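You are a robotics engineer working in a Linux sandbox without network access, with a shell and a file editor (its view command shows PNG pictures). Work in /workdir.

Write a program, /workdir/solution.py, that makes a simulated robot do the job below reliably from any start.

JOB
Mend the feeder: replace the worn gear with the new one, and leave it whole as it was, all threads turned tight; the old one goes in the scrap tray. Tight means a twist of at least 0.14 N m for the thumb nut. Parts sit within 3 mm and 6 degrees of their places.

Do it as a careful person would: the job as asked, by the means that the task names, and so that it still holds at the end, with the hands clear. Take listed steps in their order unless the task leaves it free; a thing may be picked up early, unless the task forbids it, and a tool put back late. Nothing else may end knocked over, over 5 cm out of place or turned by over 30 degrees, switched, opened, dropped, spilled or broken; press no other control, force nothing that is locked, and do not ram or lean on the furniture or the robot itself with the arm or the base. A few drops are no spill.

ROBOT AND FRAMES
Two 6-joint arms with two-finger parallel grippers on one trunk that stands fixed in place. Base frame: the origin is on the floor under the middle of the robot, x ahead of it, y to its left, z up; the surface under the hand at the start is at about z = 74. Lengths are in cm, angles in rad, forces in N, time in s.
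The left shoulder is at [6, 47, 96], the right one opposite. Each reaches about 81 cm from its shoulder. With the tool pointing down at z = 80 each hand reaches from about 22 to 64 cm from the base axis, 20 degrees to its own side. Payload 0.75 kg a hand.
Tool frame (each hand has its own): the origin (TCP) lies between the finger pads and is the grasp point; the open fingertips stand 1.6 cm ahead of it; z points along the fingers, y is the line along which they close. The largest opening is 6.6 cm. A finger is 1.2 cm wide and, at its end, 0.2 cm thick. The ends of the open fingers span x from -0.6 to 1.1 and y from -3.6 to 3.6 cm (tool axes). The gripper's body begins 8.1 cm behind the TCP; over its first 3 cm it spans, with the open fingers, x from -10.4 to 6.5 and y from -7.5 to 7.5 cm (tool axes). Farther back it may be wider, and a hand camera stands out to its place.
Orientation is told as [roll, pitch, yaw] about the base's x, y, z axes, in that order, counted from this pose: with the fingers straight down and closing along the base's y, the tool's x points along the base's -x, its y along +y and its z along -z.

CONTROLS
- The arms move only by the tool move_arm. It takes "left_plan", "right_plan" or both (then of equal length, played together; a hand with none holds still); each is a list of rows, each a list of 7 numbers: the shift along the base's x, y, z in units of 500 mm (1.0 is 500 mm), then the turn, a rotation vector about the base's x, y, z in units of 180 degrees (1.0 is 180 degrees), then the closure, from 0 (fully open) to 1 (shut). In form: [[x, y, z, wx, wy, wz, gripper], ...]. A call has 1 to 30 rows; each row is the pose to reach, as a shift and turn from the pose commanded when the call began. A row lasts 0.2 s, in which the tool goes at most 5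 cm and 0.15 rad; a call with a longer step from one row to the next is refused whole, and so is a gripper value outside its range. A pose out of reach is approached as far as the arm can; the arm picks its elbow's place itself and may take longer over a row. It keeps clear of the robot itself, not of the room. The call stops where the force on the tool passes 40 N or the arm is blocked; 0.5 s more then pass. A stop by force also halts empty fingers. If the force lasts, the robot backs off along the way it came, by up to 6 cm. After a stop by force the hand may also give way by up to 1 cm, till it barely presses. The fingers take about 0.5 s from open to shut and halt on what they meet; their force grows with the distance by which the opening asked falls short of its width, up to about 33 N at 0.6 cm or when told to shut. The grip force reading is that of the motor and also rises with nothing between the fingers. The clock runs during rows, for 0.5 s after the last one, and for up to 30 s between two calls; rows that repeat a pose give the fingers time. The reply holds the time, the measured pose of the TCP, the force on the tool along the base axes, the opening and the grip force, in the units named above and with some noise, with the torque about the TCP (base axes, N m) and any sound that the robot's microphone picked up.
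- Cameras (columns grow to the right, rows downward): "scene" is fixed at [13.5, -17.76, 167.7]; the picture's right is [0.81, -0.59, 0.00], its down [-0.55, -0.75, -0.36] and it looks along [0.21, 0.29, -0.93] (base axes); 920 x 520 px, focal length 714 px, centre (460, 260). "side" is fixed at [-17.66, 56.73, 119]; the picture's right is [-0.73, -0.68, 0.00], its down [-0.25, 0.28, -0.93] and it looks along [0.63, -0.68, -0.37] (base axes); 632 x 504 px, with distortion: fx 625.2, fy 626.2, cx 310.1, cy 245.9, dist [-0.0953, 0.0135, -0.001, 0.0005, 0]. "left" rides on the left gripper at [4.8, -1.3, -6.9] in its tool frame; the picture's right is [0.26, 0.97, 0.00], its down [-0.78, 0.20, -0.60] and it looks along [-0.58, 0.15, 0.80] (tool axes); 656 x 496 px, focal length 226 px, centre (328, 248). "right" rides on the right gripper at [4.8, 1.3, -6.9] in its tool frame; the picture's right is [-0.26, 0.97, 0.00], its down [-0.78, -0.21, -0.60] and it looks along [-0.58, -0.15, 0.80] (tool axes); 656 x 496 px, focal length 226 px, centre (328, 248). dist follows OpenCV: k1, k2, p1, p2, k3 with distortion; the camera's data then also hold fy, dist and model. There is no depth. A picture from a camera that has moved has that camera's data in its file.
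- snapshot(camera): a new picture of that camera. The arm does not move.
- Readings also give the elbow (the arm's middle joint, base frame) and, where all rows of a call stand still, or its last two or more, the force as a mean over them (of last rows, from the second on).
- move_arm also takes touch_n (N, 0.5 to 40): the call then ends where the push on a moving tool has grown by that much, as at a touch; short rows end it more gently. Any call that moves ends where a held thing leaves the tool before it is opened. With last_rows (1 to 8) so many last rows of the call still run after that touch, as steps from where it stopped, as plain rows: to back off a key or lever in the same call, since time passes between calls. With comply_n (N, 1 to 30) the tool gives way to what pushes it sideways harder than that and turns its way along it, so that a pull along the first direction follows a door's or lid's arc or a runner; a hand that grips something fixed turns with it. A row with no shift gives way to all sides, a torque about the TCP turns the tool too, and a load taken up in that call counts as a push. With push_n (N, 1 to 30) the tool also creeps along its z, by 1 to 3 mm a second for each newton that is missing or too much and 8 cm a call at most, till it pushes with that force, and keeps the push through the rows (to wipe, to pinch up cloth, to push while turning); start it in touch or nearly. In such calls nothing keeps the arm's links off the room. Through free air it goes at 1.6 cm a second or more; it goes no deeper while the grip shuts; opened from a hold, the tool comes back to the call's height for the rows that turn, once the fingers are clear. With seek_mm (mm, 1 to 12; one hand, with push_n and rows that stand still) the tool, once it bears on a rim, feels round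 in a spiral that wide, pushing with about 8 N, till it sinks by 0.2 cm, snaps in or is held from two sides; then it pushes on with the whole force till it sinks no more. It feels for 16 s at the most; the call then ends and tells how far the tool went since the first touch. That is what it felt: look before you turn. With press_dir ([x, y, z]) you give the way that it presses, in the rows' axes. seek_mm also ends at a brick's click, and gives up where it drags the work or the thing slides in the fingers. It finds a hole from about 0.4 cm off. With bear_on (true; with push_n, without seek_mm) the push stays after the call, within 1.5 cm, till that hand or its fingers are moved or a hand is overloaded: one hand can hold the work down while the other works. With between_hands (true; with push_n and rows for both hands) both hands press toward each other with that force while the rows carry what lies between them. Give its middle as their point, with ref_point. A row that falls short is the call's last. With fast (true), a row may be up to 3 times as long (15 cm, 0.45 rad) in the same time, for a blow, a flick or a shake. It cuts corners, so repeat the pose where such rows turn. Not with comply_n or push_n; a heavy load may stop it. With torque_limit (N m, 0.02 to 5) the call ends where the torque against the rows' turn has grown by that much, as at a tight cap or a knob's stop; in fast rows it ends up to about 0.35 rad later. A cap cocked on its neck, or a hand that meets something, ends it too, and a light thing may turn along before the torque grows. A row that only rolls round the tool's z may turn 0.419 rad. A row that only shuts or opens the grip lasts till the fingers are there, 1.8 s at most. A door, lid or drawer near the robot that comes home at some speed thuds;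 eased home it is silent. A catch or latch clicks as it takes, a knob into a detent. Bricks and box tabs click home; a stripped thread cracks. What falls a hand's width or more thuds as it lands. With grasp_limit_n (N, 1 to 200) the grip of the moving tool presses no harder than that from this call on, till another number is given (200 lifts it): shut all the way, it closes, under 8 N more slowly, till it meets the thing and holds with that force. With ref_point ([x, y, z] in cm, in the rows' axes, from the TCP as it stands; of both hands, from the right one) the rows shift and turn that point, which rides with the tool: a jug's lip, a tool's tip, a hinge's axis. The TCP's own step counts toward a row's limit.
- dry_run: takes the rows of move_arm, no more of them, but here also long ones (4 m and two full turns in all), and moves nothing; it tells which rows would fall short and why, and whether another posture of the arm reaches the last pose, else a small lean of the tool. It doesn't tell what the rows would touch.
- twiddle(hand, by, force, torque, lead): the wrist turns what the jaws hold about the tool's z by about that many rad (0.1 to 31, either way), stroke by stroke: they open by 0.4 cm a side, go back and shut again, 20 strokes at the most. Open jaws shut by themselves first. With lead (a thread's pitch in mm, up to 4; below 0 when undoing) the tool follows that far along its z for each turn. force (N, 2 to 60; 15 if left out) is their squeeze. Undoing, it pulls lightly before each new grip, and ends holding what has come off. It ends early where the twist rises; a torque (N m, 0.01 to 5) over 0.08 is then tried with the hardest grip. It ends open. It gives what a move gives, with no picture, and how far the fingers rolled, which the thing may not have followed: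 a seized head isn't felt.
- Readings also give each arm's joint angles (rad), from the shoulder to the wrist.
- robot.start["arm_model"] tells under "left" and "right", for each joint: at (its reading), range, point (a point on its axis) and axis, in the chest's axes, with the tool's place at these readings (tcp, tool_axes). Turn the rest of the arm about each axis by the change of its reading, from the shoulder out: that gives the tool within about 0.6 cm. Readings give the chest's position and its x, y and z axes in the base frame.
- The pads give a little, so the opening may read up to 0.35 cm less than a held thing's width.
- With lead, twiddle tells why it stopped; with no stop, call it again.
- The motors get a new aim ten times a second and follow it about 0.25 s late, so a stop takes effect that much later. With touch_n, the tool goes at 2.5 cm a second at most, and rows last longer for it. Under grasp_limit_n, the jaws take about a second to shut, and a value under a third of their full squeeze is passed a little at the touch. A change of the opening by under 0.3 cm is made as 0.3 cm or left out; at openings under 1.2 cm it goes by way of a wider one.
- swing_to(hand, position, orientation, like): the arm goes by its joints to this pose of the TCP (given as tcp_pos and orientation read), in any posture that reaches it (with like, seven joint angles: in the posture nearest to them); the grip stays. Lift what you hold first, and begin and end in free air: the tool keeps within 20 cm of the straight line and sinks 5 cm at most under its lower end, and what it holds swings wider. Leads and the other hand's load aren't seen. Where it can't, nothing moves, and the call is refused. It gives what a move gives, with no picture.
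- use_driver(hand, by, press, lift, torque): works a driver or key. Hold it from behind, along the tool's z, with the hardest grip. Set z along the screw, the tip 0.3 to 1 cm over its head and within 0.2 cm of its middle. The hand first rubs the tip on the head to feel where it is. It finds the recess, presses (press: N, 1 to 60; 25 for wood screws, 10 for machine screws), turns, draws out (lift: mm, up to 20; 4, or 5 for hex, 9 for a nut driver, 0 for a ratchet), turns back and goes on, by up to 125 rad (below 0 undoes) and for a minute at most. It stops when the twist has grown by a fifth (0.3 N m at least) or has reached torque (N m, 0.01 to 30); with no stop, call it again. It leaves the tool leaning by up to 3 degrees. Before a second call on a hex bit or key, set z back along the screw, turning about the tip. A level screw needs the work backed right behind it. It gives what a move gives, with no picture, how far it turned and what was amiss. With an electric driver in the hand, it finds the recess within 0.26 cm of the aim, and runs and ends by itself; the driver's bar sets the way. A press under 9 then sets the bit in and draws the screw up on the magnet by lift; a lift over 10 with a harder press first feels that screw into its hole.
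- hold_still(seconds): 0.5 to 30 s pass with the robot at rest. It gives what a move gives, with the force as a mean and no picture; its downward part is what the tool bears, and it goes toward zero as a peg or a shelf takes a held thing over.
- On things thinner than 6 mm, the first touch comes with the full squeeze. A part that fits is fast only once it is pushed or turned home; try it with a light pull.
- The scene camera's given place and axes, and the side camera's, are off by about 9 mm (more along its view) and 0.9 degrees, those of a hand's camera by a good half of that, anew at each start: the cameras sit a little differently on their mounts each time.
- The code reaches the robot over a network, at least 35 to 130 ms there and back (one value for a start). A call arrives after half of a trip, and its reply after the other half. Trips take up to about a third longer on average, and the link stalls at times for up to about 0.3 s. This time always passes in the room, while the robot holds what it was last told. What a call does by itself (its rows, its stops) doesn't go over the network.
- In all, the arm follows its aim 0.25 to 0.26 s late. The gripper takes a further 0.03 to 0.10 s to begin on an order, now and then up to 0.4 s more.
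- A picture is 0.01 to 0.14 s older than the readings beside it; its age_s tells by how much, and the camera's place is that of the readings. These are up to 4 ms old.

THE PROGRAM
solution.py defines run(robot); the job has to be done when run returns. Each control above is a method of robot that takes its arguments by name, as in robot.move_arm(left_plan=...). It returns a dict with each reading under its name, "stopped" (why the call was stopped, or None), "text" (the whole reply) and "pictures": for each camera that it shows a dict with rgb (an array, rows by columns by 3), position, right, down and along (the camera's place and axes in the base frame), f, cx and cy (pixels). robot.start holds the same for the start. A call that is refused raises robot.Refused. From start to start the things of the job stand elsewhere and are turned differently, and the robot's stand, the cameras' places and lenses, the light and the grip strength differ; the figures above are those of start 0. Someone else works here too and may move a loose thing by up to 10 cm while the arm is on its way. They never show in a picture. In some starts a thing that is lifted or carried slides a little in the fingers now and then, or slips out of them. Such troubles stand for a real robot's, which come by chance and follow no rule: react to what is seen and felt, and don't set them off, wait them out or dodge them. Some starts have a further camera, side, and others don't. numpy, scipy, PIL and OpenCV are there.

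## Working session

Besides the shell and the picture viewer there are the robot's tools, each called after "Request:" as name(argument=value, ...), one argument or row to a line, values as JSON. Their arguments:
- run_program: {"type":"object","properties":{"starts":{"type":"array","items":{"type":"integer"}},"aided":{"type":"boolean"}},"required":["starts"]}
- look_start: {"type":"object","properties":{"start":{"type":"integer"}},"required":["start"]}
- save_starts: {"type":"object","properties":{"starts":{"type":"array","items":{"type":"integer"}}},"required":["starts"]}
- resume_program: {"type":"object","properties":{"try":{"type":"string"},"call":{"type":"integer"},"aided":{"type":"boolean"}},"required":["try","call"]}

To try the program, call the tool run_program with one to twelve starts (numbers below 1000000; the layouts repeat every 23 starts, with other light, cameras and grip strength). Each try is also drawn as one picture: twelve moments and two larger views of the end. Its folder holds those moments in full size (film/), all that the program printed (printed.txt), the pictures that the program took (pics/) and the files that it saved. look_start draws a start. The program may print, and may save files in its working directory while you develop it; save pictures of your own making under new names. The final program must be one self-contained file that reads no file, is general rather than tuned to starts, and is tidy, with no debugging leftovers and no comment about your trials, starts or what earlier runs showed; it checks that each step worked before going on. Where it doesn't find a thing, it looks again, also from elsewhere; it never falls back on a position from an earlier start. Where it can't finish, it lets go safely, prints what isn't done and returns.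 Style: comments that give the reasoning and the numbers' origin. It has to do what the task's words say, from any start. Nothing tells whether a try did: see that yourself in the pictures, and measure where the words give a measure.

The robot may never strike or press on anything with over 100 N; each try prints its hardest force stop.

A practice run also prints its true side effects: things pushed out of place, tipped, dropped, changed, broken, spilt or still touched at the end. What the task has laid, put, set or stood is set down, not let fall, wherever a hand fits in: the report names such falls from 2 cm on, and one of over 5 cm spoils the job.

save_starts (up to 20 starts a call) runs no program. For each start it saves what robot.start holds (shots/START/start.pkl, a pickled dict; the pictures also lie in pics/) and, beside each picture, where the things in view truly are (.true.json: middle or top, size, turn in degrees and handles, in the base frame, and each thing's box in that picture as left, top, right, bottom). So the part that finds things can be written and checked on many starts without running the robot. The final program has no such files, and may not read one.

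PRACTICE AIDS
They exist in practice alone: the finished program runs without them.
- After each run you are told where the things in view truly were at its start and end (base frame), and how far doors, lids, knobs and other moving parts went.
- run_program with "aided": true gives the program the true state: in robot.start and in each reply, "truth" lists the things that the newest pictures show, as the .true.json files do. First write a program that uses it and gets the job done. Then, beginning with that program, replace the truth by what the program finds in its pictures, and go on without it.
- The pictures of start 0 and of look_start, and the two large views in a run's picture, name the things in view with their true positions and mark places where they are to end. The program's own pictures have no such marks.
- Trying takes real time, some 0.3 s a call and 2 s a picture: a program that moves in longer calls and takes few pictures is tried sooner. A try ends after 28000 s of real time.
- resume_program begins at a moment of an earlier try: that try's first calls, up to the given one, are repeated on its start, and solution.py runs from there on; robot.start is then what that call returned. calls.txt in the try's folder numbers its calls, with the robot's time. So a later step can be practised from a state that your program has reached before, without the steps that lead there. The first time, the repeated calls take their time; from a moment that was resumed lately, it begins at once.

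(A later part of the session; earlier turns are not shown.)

Request:
run_program(
  starts=[6],
  aided=true,
)

```text
start 6: the program ran to its end; ended at 815 s after 903 calls; force stops 1, the hardest at 47 N; side effects: none; picture: runs/011_start6/film.png
truly, at the start (base frame, cm): new gear middle [31.1, 19.7, 75.4], turned -78.0 degrees; feeder cover middle [46.0, 10.0, 81.6], turned -90.0 degrees; thumb nut middle [46.0, 6.7, 82.7], turned -90.0 degrees; feed wheel middle [46.0, 10.0, 83.2], turned -90.0 degrees; worn gear middle [46.0, 10.0, 80.0], turned -90.0 degrees; scrap tray top [44.4, -4.7, 74.4], turned -63.0 degrees; scrap tray middle [44.4, -4.7, 75.1], turned -63.0 degrees; spares dish middle [31.1, 19.7, 74.6], turned -78.0 degrees; blue fuse middle [42.5, 40.2, 75.8], turned -90.0 degrees; terminal block middle [48.0, 40.2, 75.8], turned -90.0 degrees; red fuse middle [42.5, 45.8, 75.8], turned -90.0 degrees; module stand middle [48.0, 43.0, 74.7], turned -90.0 degrees; terminal block middle [48.0, 45.8, 75.8], turned -90.0 degrees; memory card middle [53.5, 43.0, 76.2], turned -90.0 degrees; feeder leaflet middle [71.9, 10.8, 87.3], turned -89.0 degrees
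truly, at the end (base frame, cm): new gear middle [46.0, 10.0, 80.0], turned -77.0 degrees; feeder cover middle [46.0, 10.0, 81.6], turned -90.0 degrees; thumb nut middle [46.0, 6.7, 83.1], turned -33.0 degrees; feed wheel middle [46.0, 10.0, 83.2], turned -89.0 degrees; worn gear middle [31.1, 8.7, 75.0], turned -89.0 degrees; scrap tray top [44.4, -4.7, 74.4], turned -63.0 degrees; scrap tray middle [44.4, -4.7, 75.1], turned -63.0 degrees; spares dish middle [31.0, 19.7, 74.6], turned -78.0 degrees; feeder leaflet middle [71.9, 10.8, 87.3], turned -89.0 degrees; terminal block middle [48.0, 40.2, 75.8], turned -90.0 degrees; blue fuse middle [42.5, 40.2, 75.8], turned -90.0 degrees; memory card middle [53.5, 43.0, 76.2], turned -90.0 degrees; module stand middle [48.0, 43.0, 74.7], turned -90.0 degrees; terminal block middle [48.0, 45.8, 75.8], turned -90.0 degrees; red fuse middle [42.5, 45.8, 75.8], turned -90.0 degrees
34] B 4.38 F [-8.   6.1  2.9] Tz 0.02 w 3.07 lead [  1. -45. 101. -14. -99.   9.] ['stops so far: 3, the hardest at 47 N']
   c t 803.40 p [-0.07  0.02  8.46] lean [ 0.31 -0.28] B 4.38 F [ 0.  -0.2  4.4] Tz -0.14 w 3.07 lead [   1.  -46.  103.  -13. -103.    8.] ['stops so far: 3, the hardest at 47 N']
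   c t 804.20 p [-0.05  0.    8.46] lean [ 0.3  -0.28] B 4.32 F [-6.9  7.7  2.8] Tz -0.08 w 3.07 lead [   1.  -45.  102.  -13. -102.    8.] ['stops so far: 3, the hardest at 47 N']
   s t 805.10 p [-0.03  0.01  8.32] lean [ 0.39 -0.42] B 20.35 F [-8.3  6.8 18.8] Tz 0.02 w 3.07 lead [   0.  -15.  108.  -13. -110.    5.] ['heard: snap', 'stops so far: 3, the hardest at 47 N']
   true wheel (array([0. , 0. , 9.2]), -89.0, 2)
  press t 806.00 p [-0.03  0.02  8.32] lean [ 0.37 -0.42] B 21.32 F [-3.1  1.9 20.8] Tz 0.05 w 3.07 lead [   0.  -12.  109.  -12. -114.    7.] ['stops so far: 3, the hardest at 47 N']
  press t 806.80 p [-0.03  0.01  8.31] lean [ 0.38 -0.37] B 22.12 F [-1.5  0.6 21.9] Tz -0.01 w 3.10 lead [   1.  -10.  112.  -13. -118.    8.] ['stops so far: 3, the hardest at 47 N']
  press t 807.60 p [-0.03 -0.01  8.29] lean [ 0.28 -0.32] B 25.47 F [-2.5  2.1 25. ] Tz 0.00 w 3.10 lead [   0.   -7.  112.  -13. -119.    7.] ['stops so far: 3, the hardest at 47 N']
  press t 808.40 p [-0.02 -0.02  8.29] lean [ 0.29 -0.27] B 25.68 F [-4.1  2.5 25. ] Tz 0.01 w 3.10 lead [   0.   -4.  114.  -14. -123.    8.] ['stops so far: 3, the hardest at 47 N']
  press t 809.20 p [-0.04 -0.01  8.24] lean [ 0.33 -0.24] B 27.97 F [-5.   3.5 27.1] Tz 0.02 w 3.10 lead [   1.   -2.  115.  -14. -127.    6.] ['stops so far: 3, the hardest at 47 N']
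  press t 810.00 p [-0.03 -0.03  8.21] lean [ 0.24 -0.15] B 28.88 F [-6.1  4.5 27.8] Tz -0.01 w 3.10 lead [   0.    1.  114.  -14. -127.    8.] ['stops so far: 3, the hardest at 47 N']
  press t 810.80 p [-0.04 -0.08  8.02] lean [ 0.12 -0.02] B 28.17 F [-4.2  2.5 27.5] Tz 0.00 w 3.10 lead [  -0.    3.  111.  -15. -123.    8.] ['stops so far: 3, the hardest at 47 N']
  press t 811.60 p [-0.04 -0.1   7.98] lean [0.12 0.03] B 30.02 F [-6.8  5.5 28.8] Tz 0.02 w 3.10 lead [  -0.    5.  112.  -16. -125.    8.] ['stops so far: 3, the hardest at 47 N']
   true wheel (array([0. , 0. , 9.2]), -89.0, 0)
open t 813.90 p [ 0.08 -0.09  8.45] lean [ 2.84 -3.02] B -2.72 F [-5.47  4.65 -3.74] Tz -0.03 w 4.40 lead [   2.  -78.  108.   -9. -102.    1.] ['stops so far: 3, the hardest at 47 N']
fixed left 6 0.89 0.98 208 [0.07 0.01 0.02] [-0.09  0.12  0.25]
```

```bash
cd /workdir; sed -e "s/\['stops so far[^]]*\]//; s/\[\]//" runs/011_start6/printed.txt > v/p.txt; wc v/p.txt; grep -n -E "TEST|true|STOP|heard|held|part|rolled" v/p.txt | cut -c1-220
```

```text
  700 17569 81886 v/p.txt
24:  pull t 31.70 p [-0.01  0.05  8.92] lean [ 0.33 -0.36] B -8.65 F [ 5.1 -4.2 -7.6] Tz -0.08 w 3.07 lead [  5. -34. -13.   4.  24.  -1.] ['heard: pop']
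29:held wheel 0.75 43 [0.02 0.   1.79] [-0.09  0.14 -0.05]
39:part wheel 0.89 0.84 48 [-10.14  -2.86  -0.03]
40:   true wheel (array([-10.1,  -2.8,   0.8]), -89.0, 0)
54:rolled t 64.00 p [-0.   -3.2   8.32] lean [-0.17  0.05] B 4.78 F [-3.9  4.   4. ] Tz -0.13 w 2.08 lead [ 4. -9. -9.  2.  3. 19.] 
65:rolled t 82.40 p [ 0.09 -3.38  8.59] lean [-0.17  0.07] B 0.98 F [-7.6  7.9 -0.6] Tz -0.07 w 2.05 lead [  5. -22.  -3.   3.  -5.  19.] 
72:rolled t 98.30 p [ 0.06 -3.34  8.34] lean [-0.07 -0.14] B 1.01 F [-4.9  5.3  0. ] Tz -0.09 w 2.05 lead [  0. -20.   1.   2.  -1.  13.] 
79:rolled t 113.60 p [ 0.04 -3.3   8.26] lean [ 0.29 -0.36] B 0.79 F [ 6.7 -4.7  1.9] Tz -0.11 w 2.08 lead [  1. -25.  -8.  -1.   3.  11.] 
84:rolled t 128.50 p [ 0.06 -3.35  8.71] lean [-0.02  0.05] B -1.65 F [ 6.4 -4.7 -0.5] Tz -0.08 w 2.05 lead [  0. -32. -12.  -2.   5.  16.] 
90:rolled t 143.60 p [ 0.01 -3.27  8.67] lean [-0.2  0.1] B 1.09 F [ 1.7 -1.3  1.4] Tz -0.10 w 2.08 lead [  1. -14.  -5.   1.   4.  15.] 
96:rolled t 158.00 p [ 0.06 -3.33  8.9 ] lean [-0.17 -0.  ] B 1.77 F [-6.5  6.5  0.4] Tz -0.08 w 2.08 lead [ -0. -21.  -5.   0.  -3.  12.] 
99:rolled 38.53
104:held nut 0.77 72 [-0.11  0.01  2.16] [ 0.04 -0.47  0.  ]
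105:   true nut (array([ 0. , -3.3, 10.7]), 98.0, 1)
115:part nut 0.79 0.77 71 [-9.04  2.94 -0.08]
116:   true nut (array([-9. ,  2.9,  0.7]), 98.0, 0)
138:held cover 0.98 186 [-0.08 -0.    1.86] [-0.03 -0.13  0.12]
147:part cover 1.00 0.93 156 [ 0.19 11.84 -0.02]
148:   true cover (array([ 0.2, 11.9,  0.4]), -90.0, 0)
175:held worn 1.00 27 [-0.16  0.03  2.81] [-0.08 -3.17 -0.01]
184:part worn 0.80 1.00 39 [-14.98  -1.3   -0.  ]
185:   true worn (array([-14.9,  -1.3,   1. ]), -89.0, 0)
187:part new 1.00 0.96 48 [-14.98   9.66   0.38]
194:part new 1.00 0.92 57 [-14.96   9.63   0.39]
205:held new 0.88 37 [-0.14  0.03  2.77] [ 0.22 -2.85  0.04]
207:held new 0.86 36 [-0.15  0.02  2.79] [-0.16 -0.3   0.02]
214:held new 0.90 38 [-0.13  0.03  2.78] [-0.12  0.42 -0.01]
215:   true new (array([ 0. ,  0.2, 11.4]), -78.0, 4)
224:TEST new (0.1, 0)
227:   true new (array([ 0.,  0., 10.]), -78.0, 3)
229:held new 0.90 37 [-0.14  0.03  2.79] [-0.08 -0.18 -0.04]
230:TEST new (0, 0.15)
237:   true new (array([0. , 0. , 9.8]), -78.0, 3)
239:held new 0.90 38 [-0.14  0.04  2.79] [-0.16 -0.2  -0.03]
248:TEST new (-0.2, 0)
256:   true new (array([0. , 0. , 9.6]), -78.0, 3)
258:held new 0.93 38 [-0.14  0.04  2.79] [-0.18  0.02 -0.03]
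266:TEST new (0, -0.25)
272:   true new (array([ 0.1, -0.5, 10.4]), -78.0, 3)
274:held new 0.95 41 [-0.12  0.05  2.77] [-0.24  0.31 -0.03]
306:   true new (array([0., 0., 6.]), -77.0, 2)
309:   true new (array([0., 0., 6.]), -77.0, 0)
311:part cover 1.00 0.95 162 [ 0.19 11.89  0.  ]
318:part cover 0.99 0.91 179 [ 0.18 11.89 -0.01]
331:held cover 0.98 191 [ 0.11 -0.    1.69] [ 0.23 -0.26 -0.29]
333:held cover 0.97 192 [ 0.11 -0.    1.69] [ 0.18  0.01 -0.06]
339:held cover 0.98 193 [ 0.11 -0.    1.68] [-0.1  -0.03  0.02]
340:   true cover (array([-0.1,  0. , 10.7]), -90.0, 1)
342:TEST cover (0.1, 0)
348:   true cover (array([ 0.3, -0.3,  9.8]), -90.0, 1)
350:held cover 0.97 192 [ 0.11 -0.    1.69] [ 0.06 -0.03 -0.01]
351:TEST cover (0, 0.15)
359:   true cover (array([0.1, 0. , 9.3]), -90.0, 1)
361:held cover 0.97 192 [ 0.11 -0.    1.69] [-0.03  0.01 -0.01]
362:TEST cover (-0.2, 0)
369:   true cover (array([ 0. , -0.1,  9.2]), -90.0, 1)
371:held cover 0.97 192 [ 0.11 -0.    1.69] [ 0.02 -0.01 -0.  ]
380:TEST cover (0, -0.25)
386:   true cover (array([ 0.2, -0.5,  9.8]), -90.0, 1)
388:held cover 0.97 192 [ 0.11 -0.    1.69] [-0.04  0.02  0.01]
406:   true cover (array([0.1, 0. , 7.7]), -90.0, 1)
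409:   true cover (array([0. , 0. , 7.6]), -90.0, 0)
411:part nut 0.80 0.76 70 [-9.01  2.93 -0.12]
418:part nut 0.80 0.78 84 [-9.03  2.9  -0.15]
429:held nut 0.71 67 [-0.1   0.02  1.98] [ 0.1  -0.06  0.02]
431:held nut 0.74 68 [-0.12  0.03  1.99] [-0.12 -0.37 -0.03]
436:held nut 0.75 70 [-0.12  0.03  1.98] [-0.16 -0.36  0.01]
437:   true nut (array([ 0. , -3.2, 10.8]), 98.0, 0)
439:TEST nut (0.1, 0)
447:   true nut (array([ 0.2, -3.3,  9.6]), 98.0, 0)
449:held nut 0.71 64 [-0.14  0.04  2.01] [-0.21 -0.1  -0.01]
452:TEST nut (0, 0.15)
460:   true nut (array([ 0.2, -3.3,  9.5]), 98.0, 0)
462:held nut 0.70 64 [-0.17  0.04  2.04] [-0.23 -0.82 -0.01]
465:TEST nut (-0.2, 0)
472:   true nut (array([ 0. , -3.3,  9.2]), 99.0, 0)
474:held nut 0.73 67 [-0.19  0.05  2.06] [-0.01 -0.84  0.03]
479:TEST nut (0, -0.25)
486:   true nut (array([ 0. , -3.5,  9.5]), 100.0, 2)
488:held nut 0.65 61 [-0.21  0.04  2.08] [-0.19 -1.09 -0.03]
508:   true nut (array([ 0. , -3.3,  9.2]), 100.0, 0)
509:STOPPED stopped in row 8 (left hand): the held thing left the tool; the commanded pose is now the measured one
510:backroll t 585.90 p [-1.27 -4.49  7.88] lean [ 0.77 -5.99] B 0.23 F [-1.3  1.1  0. ] Tz 0.09 w 0.00 lead [0. 0. 0. 0. 0. 0.] ['stopped in row 8 (left hand): the held thing left the tool; the commanded pose is now the
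511:   true nut (array([ 0. , -3.3,  9.2]), 66.0, 0)
512:rolled t 597.90 p [-1.74 -4.68  7.35] lean [ 4.29 -5.68] B -2.22 F [ 5.6 -8.1 -1. ] Tz 0.05 w 0.00 lead [-13. -54.  87.  26. -63. -11.] 
514:   true nut (array([ 0. , -3.3,  9.2]), 85.0, 0)
520:STOPPED stopped in row 9 (left hand): the arm was blocked (hand on something outside); the commanded pose is now the measured one
525:STOPPED stopped in row 3 (left hand): the force on the tool passed its limit at 47 N (the readings are from after the stop); the commanded pose is now the measured one
528:STOPPED stopped in row 3 (left hand): the torque grew by the amount asked; the commanded pose is now the measured one
529:rolled t 631.70 p [-4.12 -4.26  4.  ] lean [ 5.38 -3.11] B 2.03 F [-11.3  10.2   1.1] Tz 0.05 w 0.00 lead [0. 0. 0. 0. 0. 0.] 
531:   true nut (array([ 0. , -3.3,  9.2]), 113.0, 0)
532:STOPPED stopped in row 4 (left hand): the arm was blocked (hand on something outside); the commanded pose is now the measured one
595:   true nut (array([ 0. , -3.3,  9.1]), -33.0, 0)
597:part wheel 0.97 0.81 43 [-10.13  -2.84  -0.09]
603:part wheel 0.83 0.82 56 [-10.14  -2.8   -0.08]
616:held wheel 0.79 48 [-0.23  0.01  1.77] [-0.11  0.03 -0.02]
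618:held wheel 0.77 47 [-0.22  0.01  1.76] [ 0.03  0.15 -0.13]
621:held wheel 0.70 42 [-0.21 -0.    1.76] [-0.06 -0.42 -0.12]
622:   true wheel (array([-0.5,  0.1, 10.6]), -90.0, 4)
631:TEST wheel (0.1, 0)
634:   true wheel (array([0. , 0. , 9.9]), -90.0, 1)
636:held wheel 0.77 43 [-0.19  0.01  1.73] [ 0.01  0.16 -0.08]
645:TEST wheel (0, 0.15)
648:   true wheel (array([0. , 0. , 9.5]), -90.0, 2)
650:held wheel 0.73 41 [-0.19  0.01  1.7 ] [-0.1  -0.39 -0.05]
659:TEST wheel (-0.2, 0)
662:   true wheel (array([0. , 0. , 9.5]), -89.0, 2)
664:held wheel 0.69 40 [-0.24  0.02  1.71] [-0.1  -0.46 -0.08]
673:TEST wheel (0, -0.25)
676:   true wheel (array([0. , 0. , 9.3]), -89.0, 2)
678:held wheel 0.63 38 [-0.24  0.01  1.69] [-0.11 -0.65 -0.04]
688:   s t 805.10 p [-0.03  0.01  8.32] lean [ 0.39 -0.42] B 20.35 F [-8.3  6.8 18.8] Tz 0.02 w 3.07 lead [   0.  -15.  108.  -13. -110.    5.] ['heard: snap', 'stops so far: 3, the hardest at 47 N']
689:   true wheel (array([0. , 0. , 9.2]), -89.0, 2)
698:   true wheel (array([0. , 0. , 9.2]), -89.0, 0)
```

View /workdir/runs/011_start6/film.png

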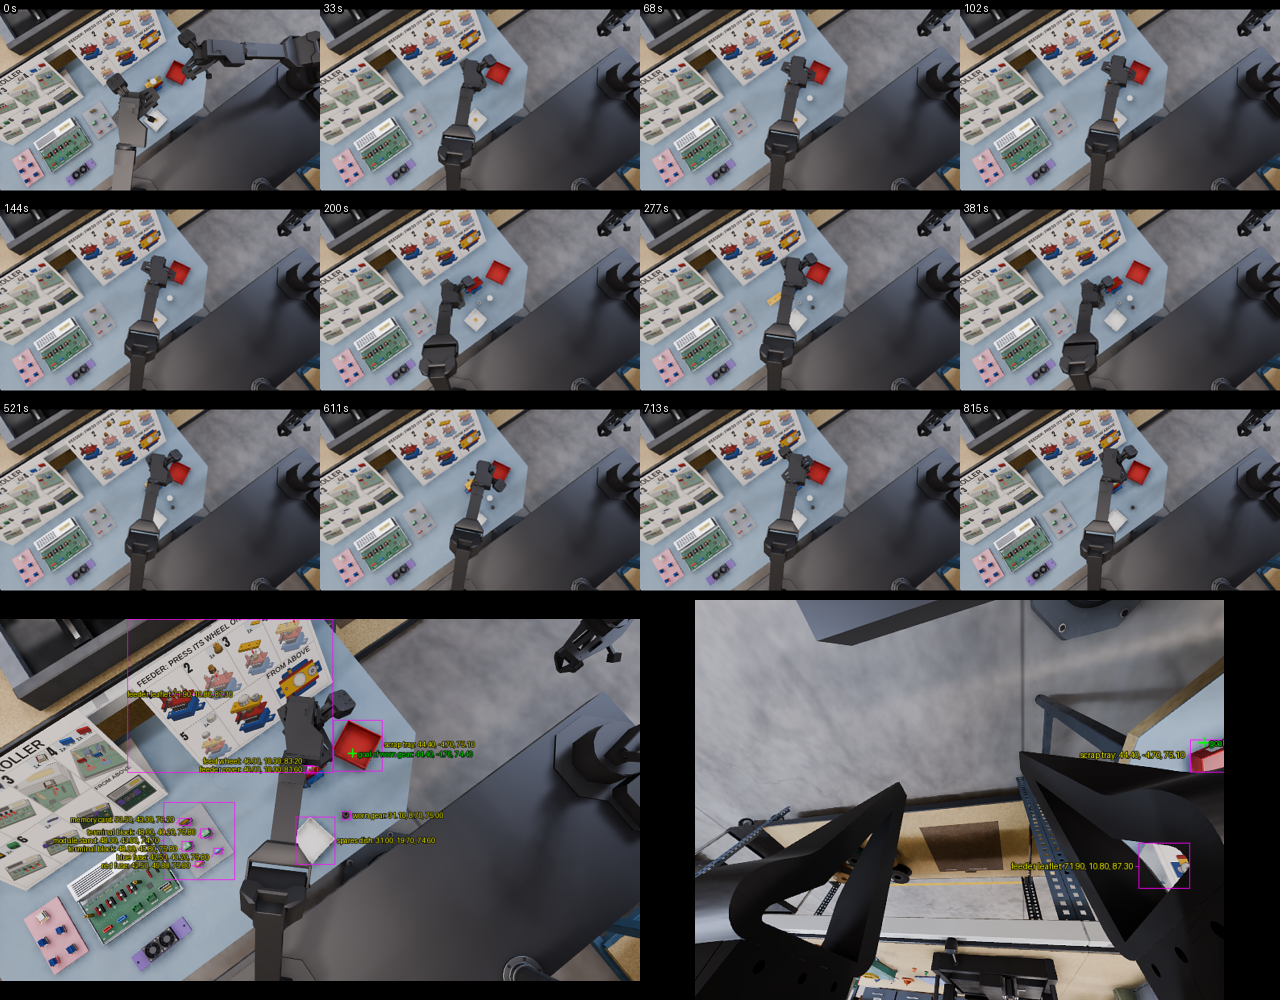

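```bash
cd /workdir; sed -n 205,310p v/p.txt | cut -c1-170
```

```text
held new 0.88 37 [-0.14  0.03  2.77] [ 0.22 -2.85  0.04]
fixed left 6 0.89 0.98 208 [ 0.   -0.01 -0.02] [ 0.08 -0.21  0.05]
held new 0.86 36 [-0.15  0.02  2.79] [-0.16 -0.3   0.02]
   s t 264.10 p [-0.02 -0.12 11.57] lean [-0.31  0.69] B 1.38 F [-2.6  2.4  0.6] Tz 0.06 w 1.46 lead [ -3. -10.  -9.  -2.  -1.  -1.] 
   s t 265.00 p [ 0.02 -0.13 11.31] lean [-0.22  0.69] B 2.24 F [-3.1  1.   1.6] Tz 0.08 w 1.46 lead [ -3.  -7. -12.  -6.   5.  -0.] 
   s t 265.80 p [-0.04  0.18 10.71] lean [ 0.21 -0.33] B 0.90 F [-10.3  11.1  -2.2] Tz 0.02 w 1.46 lead [ -2. -14. -10.  -1.  -3.   3.] 
   s t 266.60 p [-0.    0.16 10.53] lean [ 0.11 -0.32] B 3.27 F [-7.4  7.1  1.2] Tz -0.02 w 1.46 lead [  3.  -8. -16.  -0.  -1.   3.] 
   s t 267.40 p [-0.01  0.12 10.27] lean [ 0.21 -0.42] B 2.09 F [-7.3  7.7  0. ] Tz -0.08 w 1.46 lead [  4. -10. -16.   0.  -1.   2.] 
fixed left 6 0.91 0.96 192 [-0.01  0.   -0.01] [ 0.06 -0.05  0.03]
held new 0.90 38 [-0.13  0.03  2.78] [-0.12  0.42 -0.01]
   true new (array([ 0. ,  0.2, 11.4]), -78.0, 4)
   c t 270.10 p [ 0.13 -0.12  9.67] lean [-0.01 -0.31] B 2.35 F [-1.8  0.8  2. ] Tz -0.03 w 1.46 lead [ -6. -20.   8.   2. -14.   0.] 
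   c t 270.90 p [ 0.23 -0.08  9.6 ] lean [-0.11 -0.25] B 0.72 F [ 2.3 -2.9  1.4] Tz -0.01 w 1.46 lead [ -5. -24.  13.   2. -13.  -1.] 
   c t 271.70 p [0.06 0.06 9.23] lean [ 0.21 -0.43] B -0.32 F [ 6.1 -6.   1.2] Tz -0.01 w 1.46 lead [ -4. -28.   8.   1. -10.  -1.] 
   c t 272.50 p [0.06 0.05 9.22] lean [ 0.22 -0.44] B -1.10 F [-2.6  0.5 -1.5] Tz -0.07 w 1.46 lead [ -4. -26.   4.   1.  -9.  -1.] 
   c t 273.30 p [0.06 0.05 9.23] lean [ 0.21 -0.44] B 1.07 F [-2.6  1.1  0.6] Tz -0.06 w 1.46 lead [ -4. -24.   1.   1.  -7.  -1.] 
   c t 274.10 p [0.01 0.08 9.25] lean [ 0.39 -0.5 ] B 1.07 F [-8.7  8.5 -1.1] Tz -0.04 w 1.46 lead [ -4. -23.  -1.  -0. -10.  -0.] 
   c t 274.90 p [ 0.12 -0.09  9.15] lean [-0.09 -0.14] B 0.44 F [ 5.4 -6.3  1.9] Tz 0.06 w 1.46 lead [ -5. -24.  -3.   2.  -2.  -2.] 
   c t 275.70 p [-0.02 -0.04  8.85] lean [ 0.24 -0.04] B -2.47 F [ 7.7 -7.7 -0.6] Tz 0.07 w 1.46 lead [ -5. -25.  -9.  -3.   3.  -1.] 
TEST new (0.1, 0)
  at t 275.70 p [-0.02 -0.04  8.85] lean [ 0.24 -0.04] B -2.47 F [ 7.7 -7.7 -0.6] Tz 0.07 w 1.46 lead [ -5. -25.  -9.  -3.   3.  -1.] 
   t t 276.50 p [ 0.03 -0.08  8.84] lean [0.04 0.07] B -0.52 F [ 4.6 -3.8  0.5] Tz 0.07 w 1.46 lead [ -5. -22.  -8.  -2.   2.  -1.] 
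   true new (array([ 0.,  0., 10.]), -78.0, 3)
fixed left 6 0.91 0.99 220 [-0.05 -0.01 -0.03] [ 0.01 -0.13  0.04]
held new 0.90 37 [-0.14  0.03  2.79] [-0.08 -0.18 -0.04]
TEST new (0, 0.15)
  at t 286.80 p [-0.01  0.15  9.54] lean [-0.1   0.05] B 0.57 F [ 3.7 -3.4  1.5] Tz 0.08 w 1.46 lead [ -7. -13.  -8.   3.   4.  -8.] 
   t t 287.60 p [0.02 0.16 9.42] lean [-0.16  0.16] B 0.95 F [ 2.1 -3.8  1.7] Tz 0.10 w 1.46 lead [ -7. -10.  -9.   2.   5.  -7.] 
   t t 288.40 p [0.05 0.12 9.32] lean [-0.27  0.28] B 1.78 F [-0.6  0.   1.7] Tz 0.05 w 1.46 lead [-7. -8. -8.  2.  4. -7.] 
   t t 289.20 p [0.03 0.16 9.31] lean [-0.21  0.16] B 4.83 F [-7.2  5.5  3.2] Tz 0.07 w 1.46 lead [-7. -7. -3.  2. -4. -7.] 
   t t 290.00 p [0.03 0.16 9.31] lean [-0.21  0.16] B 7.73 F [-5.   3.8  6.6] Tz 0.12 w 1.46 lead [ -7.  -4.   1.   2. -11.  -6.] 
   t t 290.80 p [ 0.04 -0.05  8.75] lean [-0.2   0.38] B 1.11 F [ 1.6 -0.8  1.4] Tz 0.04 w 1.46 lead [ -8. -11.   4.  -1.  -4.  -5.] 
   true new (array([0. , 0. , 9.8]), -78.0, 3)
fixed left 6 0.89 0.98 216 [ 0.03 -0.02  0.  ] [-0.01 -0.13  0.05]
held new 0.90 38 [-0.14  0.04  2.79] [-0.16 -0.2  -0.03]
   c t 302.50 p [-0.26  0.05  9.72] lean [0.02 0.14] B 1.80 F [-3.1  3.7  0.9] Tz 0.01 w 1.46 lead [  5.  -8. -13.   0.   5.   5.] 
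   c t 303.40 p [-0.34  0.03  9.57] lean [0.19 0.02] B 1.82 F [-8.4  7.8 -0.3] Tz -0.07 w 1.46 lead [  4.  -9. -17.  -0.   5.   3.] 
   c t 304.20 p [-0.39  0.05  9.48] lean [ 0.31 -0.11] B 2.42 F [-8.   6.8  0.5] Tz 0.08 w 1.46 lead [ -4.  -7. -24.   0.   8.   2.] 
   c t 304.90 p [-0.35  0.04  9.43] lean [ 0.4  -0.21] B 1.71 F [-10.7   9.5  -0.9] Tz 0.08 w 1.46 lead [ -4.  -7. -26.   0.   7.   1.] 
   c t 305.80 p [-0.31  0.01  9.46] lean [ 0.39 -0.2 ] B 1.70 F [-11.8   9.8  -1.1] Tz 0.06 w 1.46 lead [ -5.  -5. -29.   0.   8.   0.] 
   c t 306.60 p [-0.2  -0.09  9.51] lean [ 0.39 -0.2 ] B 1.18 F [-9.2  8.4 -1.1] Tz 0.09 w 1.46 lead [ -6.  -9. -19.   0.   2.  -0.] 
   c t 307.40 p [-0.17 -0.06  9.51] lean [ 0.38 -0.21] B 1.98 F [-8.5  5.9  0.1] Tz 0.12 w 1.46 lead [ -6. -11. -15.   0.   1.  -0.] 
   c t 308.20 p [-0.16 -0.06  9.51] lean [ 0.38 -0.2 ] B 1.18 F [-6.6  6.4 -0.5] Tz 0.09 w 1.46 lead [ -6. -14. -11.   0.  -1.  -0.] 
TEST new (-0.2, 0)
  at t 308.20 p [-0.16 -0.06  9.51] lean [ 0.38 -0.2 ] B 1.18 F [-6.6  6.4 -0.5] Tz 0.09 w 1.46 lead [ -6. -14. -11.   0.  -1.  -0.] 
   t t 309.00 p [-0.05 -0.11  9.5 ] lean [0.12 0.02] B 2.06 F [-2.8  2.3  1.4] Tz 0.12 w 1.46 lead [ -5. -11.  -8.   0.  -1.   1.] 
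   t t 309.80 p [ 0.03 -0.16  9.37] lean [-0.09  0.26] B 2.75 F [ 1.8 -2.5  3.3] Tz 0.10 w 1.46 lead [-5. -8. -9.  0.  3.  1.] 
   t t 310.60 p [ 0.06 -0.17  9.22] lean [-0.1   0.26] B 1.80 F [0.1 0.1 1.8] Tz 0.11 w 1.46 lead [-5. -8. -5.  0. -1.  2.] 
   t t 311.40 p [ 0.04 -0.17  9.13] lean [-0.09  0.15] B 5.03 F [-2.2  1.2  4.6] Tz 0.07 w 1.46 lead [-5. -8. -1.  1. -7.  1.] 
   t t 312.20 p [ 0.03 -0.13  9.08] lean [-0.09  0.14] B 7.90 F [ 1.2 -1.2  8.2] Tz 0.07 w 1.46 lead [ -5.  -5.  -0.   1. -11.   1.] 
   t t 313.00 p [ 0.06 -0.07  8.48] lean [-0.1   0.05] B 3.35 F [-0.7 -1.2  3.4] Tz 0.07 w 1.46 lead [-4. -8. -6.  3. -3. -0.] 
   true new (array([0. , 0. , 9.6]), -78.0, 3)
fixed left 6 0.89 0.98 216 [-0.04  0.02 -0.  ] [ 0.01 -0.04  0.04]
held new 0.93 38 [-0.14  0.04  2.79] [-0.18  0.02 -0.03]
   c t 327.20 p [ 0.05 -0.34  9.84] lean [-0.19  0.03] B 2.27 F [-1.3  2.3  1.8] Tz -0.06 w 1.46 lead [  3. -13.  -5.   2.  -4.   8.] 
   c t 328.00 p [-0.   -0.33  9.69] lean [-0.14 -0.07] B -0.27 F [ 5.  -3.9  0.9] Tz -0.03 w 1.46 lead [  2. -17.  -2.   3.  -5.   7.] 
   c t 328.80 p [-0.1  -0.24  9.47] lean [ 0.06 -0.19] B -1.74 F [ 5.6 -4.8 -0.4] Tz -0.04 w 1.46 lead [  1. -18.  -7.   2.  -3.   6.] 
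   c t 329.60 p [-0.1  -0.25  9.46] lean [ 0.07 -0.19] B -0.80 F [-1.3  1.8 -1.2] Tz -0.04 w 1.46 lead [  0. -16. -12.   2.  -0.   5.] 
   c t 330.40 p [-0.17 -0.19  9.49] lean [ 0.28 -0.37] B 1.32 F [-9.3  8.7 -1. ] Tz -0.06 w 1.46 lead [ -3. -14. -14.   2.  -5.   4.] 
   c t 331.20 p [-0.16 -0.2   9.49] lean [ 0.19 -0.37] B 0.99 F [-8.8  8.2 -1.2] Tz -0.02 w 1.46 lead [ -4.  -9. -25.   3.   2.   2.] 
   c t 332.10 p [-0.02 -0.31  9.63] lean [ 0.06 -0.23] B 1.91 F [-11.    9.   -0.7] Tz -0.04 w 1.46 lead [ -5.  -8. -22.   2.   1.   2.] 
TEST new (0, -0.25)
  at t 332.10 p [-0.02 -0.31  9.63] lean [ 0.06 -0.23] B 1.91 F [-11.    9.   -0.7] Tz -0.04 w 1.46 lead [ -5.  -8. -22.   2.   1.   2.] 
   t t 332.90 p [ 0.   -0.29  9.39] lean [ 0.17 -0.36] B 2.93 F [-10.2  10.5   0.3] Tz -0.04 w 1.46 lead [ -4. -12. -14.   3.  -6.   2.] 
   t t 333.70 p [ 0.09 -0.38  9.26] lean [-0.04 -0.18] B 3.17 F [-6.2  5.5  1.7] Tz -0.04 w 1.46 lead [ -4. -12. -10.   3.  -5.   1.] 
   t t 334.50 p [ 0.14 -0.41  9.26] lean [-0.15 -0.06] B 4.80 F [-4.4  2.7  3.9] Tz -0.04 w 1.46 lead [-4. -9. -6.  3. -9.  2.] 
   t t 335.30 p [ 0.21 -0.51  9.24] lean [-0.41  0.17] B 9.26 F [ 1.5 -2.   9.7] Tz -0.04 w 1.46 lead [-5. -6. -4.  3. -8.  2.] 
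   true new (array([ 0.1, -0.5, 10.4]), -78.0, 3)
fixed left 6 0.91 0.89 178 [ 0.02 -0.02  0.  ] [ 0.03 -0.02  0.08]
held new 0.95 41 [-0.12  0.05  2.77] [-0.24  0.31 -0.03]
   s t 342.60 p [ 0.23 -0.11 10.93] lean [-0.81 -0.04] B 1.34 F [-4.3  4.8  0. ] Tz 0.04 w 1.46 lead [ -3. -10.  -8.   1.  -0.   1.] 
   s t 343.40 p [ 0.19 -0.12 10.74] lean [-0.7   0.03] B 2.11 F [ 0.4 -0.2  2.2] Tz -0.03 w 1.46 lead [ -4. -11.  -3.   4.  -0.   0.] 
   s t 344.20 p [-0.06 -0.01 10.26] lean [-0.24 -0.07] B 1.94 F [ 2.  -2.   2.5] Tz -0.06 w 1.46 lead [ -5.  -8. -14.   4.   6.   2.] 
   s t 345.00 p [-0.01 -0.04 10.17] lean [-0.39 -0.02] B 3.20 F [-0.2 -1.   3.3] Tz -0.05 w 1.46 lead [ -6.  -5. -12.   5.   4.   1.] 
   s t 345.80 p [0.04 0.04 9.88] lean [-0.3  -0.07] B 1.78 F [-2.7  0.8  1.3] Tz -0.03 w 1.46 lead [-4. -7. -8.  4.  0.  0.] 
   s t 346.60 p [0.1  0.   9.74] lean [-0.42  0.  ] B 2.12 F [ 1.4 -0.7  2.4] Tz -0.03 w 1.46 lead [-3. -8. -7.  5.  2.  1.] 
   c t 347.40 p [-0.06  0.12  9.61] lean [-0.02 -0.3 ] B 0.87 F [-4.   4.2 -0.2] Tz -0.07 w 1.46 lead [  3. -12.  -5.   4.  -5.  -0.] 
   c t 348.20 p [-0.17  0.25  9.32] lean [ 0.38 -0.73] B 2.36 F [-10.6  10.4  -0.3] Tz -0.06 w 1.46 lead [  4. -14. -11.   5.  -7.  -1.] 
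   c t 349.00 p [-0.05  0.04  9.31] lean [ 0.1  -0.19] B 1.46 F [-2.6  3.4  0.7] Tz -0.05 w 1.46 lead [  4. -13. -13.   3.  -3.  -1.] 
   c t 349.80 p [-0.04  0.02  9.29] lean [ 0.1  -0.19] B 2.18 F [-9.6  8.4 -0.1] Tz -0.06 w 1.46 lead [  4. -12. -15.   3.  -2.  -1.] 
   s t 350.60 p [-0.02 -0.01  9.14] lean [ 0.09 -0.18] B 2.36 F [-5.9  7.5  0.7] Tz -0.07 w 1.46 lead [  3. -11. -13.   3.  -4.  -1.] 
   s t 351.40 p [ 0.06 -0.06  9.02] lean [-0.12 -0.07] B 2.76 F [-2.6  3.6  2. ] Tz -0.07 w 1.46 lead [  3. -10. -11.   4.  -4.  -1.] 
   s t 352.20 p [ 0.04 -0.08  8.87] lean [-0.11 -0.01] B 2.80 F [ 1.8 -0.6  3.1] Tz -0.04 w 1.46 lead [  3. -11.  -6.   3.  -7.  -1.] 
   s t 353.00 p [ 0.05 -0.05  8.73] lean [-0.16  0.04] B 2.61 F [ 1.  -0.6  2.8] Tz -0.01 w 1.46 lead [  3. -10.  -3.   3.  -9.  -1.] 
   s t 353.80 p [ 0.02 -0.02  8.3 ] lean [-0.27  0.1 ] B 2.37 F [ 2.4 -3.1  3. ] Tz -0.04 w 1.46 lead [  3. -10. -10.   4.  -1.  -1.] 
   s t 354.60 p [ 0.03 -0.03  8.25] lean [-0.27  0.11] B 2.80 F [-0.4  2.3  2.5] Tz 0.00 w 1.46 lead [ 3. -9. -4.  4. -7. -1.] 
   s t 355.50 p [ 0.04 -0.03  7.99] lean [-0.38  0.22] B 2.56 F [ 2.3 -0.7  2.9] Tz -0.04 w 1.46 lead [ 3. -8. -7.  4. -3. -1.] 
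   s t 356.30 p [0.02 0.01 7.75] lean [-0.38  0.23] B 2.39 F [ 1.1 -0.8  2.6] Tz -0.06 w 1.46 lead [ 3. -7. -9.  4. -2. -0.] 
   s t 357.10 p [0.06 0.   7.49] lean [-0.38  0.22] B 2.65 F [-3.2  4.   1.9] Tz -0.04 w 1.46 lead [ 4. -9. -5.  4. -4.  0.] 
   s t 357.90 p [0.04 0.01 7.44] lean [-0.37  0.22] B 5.36 F [ 3.2 -1.9  5.9] Tz -0.09 w 1.46 lead [ 4. -7. -2.  4. -9.  1.] 
   s t 358.70 p [0.05 0.   7.34] lean [-0.4   0.25] B 6.31 F [ 2.3 -0.4  6.6] Tz -0.06 w 1.46 lead [  4.  -6.   1.   4. -12.   1.] 
   s t 359.50 p [0.03 0.01 6.82] lean [-0.39  0.23] B 1.45 F [2.5 0.  1.7] Tz -0.11 w 1.46 lead [  5. -10.  -1.   4.  -7.   1.] 
   s t 360.30 p [0.03 0.   6.52] lean [-0.39  0.24] B 3.52 F [2.  0.1 3.7] Tz -0.10 w 1.46 lead [  5. -11.  -0.   4.  -6.   1.] 
   s t 361.10 p [0.03 0.01 6.29] lean [-0.4   0.24] B 3.43 F [ 1.6 -0.2  3.6] Tz -0.07 w 1.46 lead [  5. -11.   0.   4.  -7.   2.] 
   s t 361.90 p [0.03 0.02 6.  ] lean [-0.6   0.31] B 2.68 F [ 4.3 -1.6  3.2] Tz -0.11 w 1.46 lead [ 5. -8. -7.  5.  1.  1.] 
   s t 362.70 p [0.03 0.02 5.88] lean [-0.6   0.42] B 2.67 F [ 2.7 -1.2  3. ] Tz -0.07 w 1.46 lead [  5.   1. -20.   5.  12.  -1.] 
   s t 363.50 p [ 0.03 -0.01  5.57] lean [-0.27  0.23] B 2.38 F [-6.8  6.7  1.3] Tz 0.08 w 1.46 lead [  5.  -1. -18.   5.  12.   0.] 
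   s t 364.30 p [0.02 0.   5.54] lean [-0.27  0.22] B 3.54 F [-0.3  2.8  3.3] Tz 0.07 w 1.46 lead [  6.   2. -16.   5.   7.   0.] 
   s t 365.10 p [0.01 0.   5.34] lean [-0.21  0.22] B 3.62 F [2.6 0.4 3.8] Tz 0.09 w 1.46 lead [  6.   1. -13.   4.   4.   1.] 
   s t 365.90 p [0.01 0.02 5.01] lean [-0.11  0.23] B 2.76 F [ 2.1 -1.2  3. ] Tz 0.09 w 1.46 lead [  7.  -1. -12.   3.   4.   2.] 
   s t 366.70 p [0.01 0.01 4.92] lean [-0.15  0.28] B 7.63 F [ 2.6 -1.1  7.9] Tz 0.10 w 1.46 lead [  7.   3. -13.   3.   2.   2.] 
   true new (array([0., 0., 6.]), -77.0, 2)
open t 368.90 p [-0.06  0.14  6.08] lean [ 0.73 -2.71] B -0.57 F [ 2.39 -2.21 -0.24] Tz -0.01 w 3.07 lead [  0. -21. -14.   0.   0.   0.] 
fixed left 6 0.93 0.98 242 [-0.02  0.01 -0.02] [ 0.07 -0.02  0.  ]
   true new (array([0., 0., 6.]), -77.0, 0)
fixed left 6 0.74 0.82 167 [ 0.   -0.03  0.01] [-0.31  0.1  -0.09]
```

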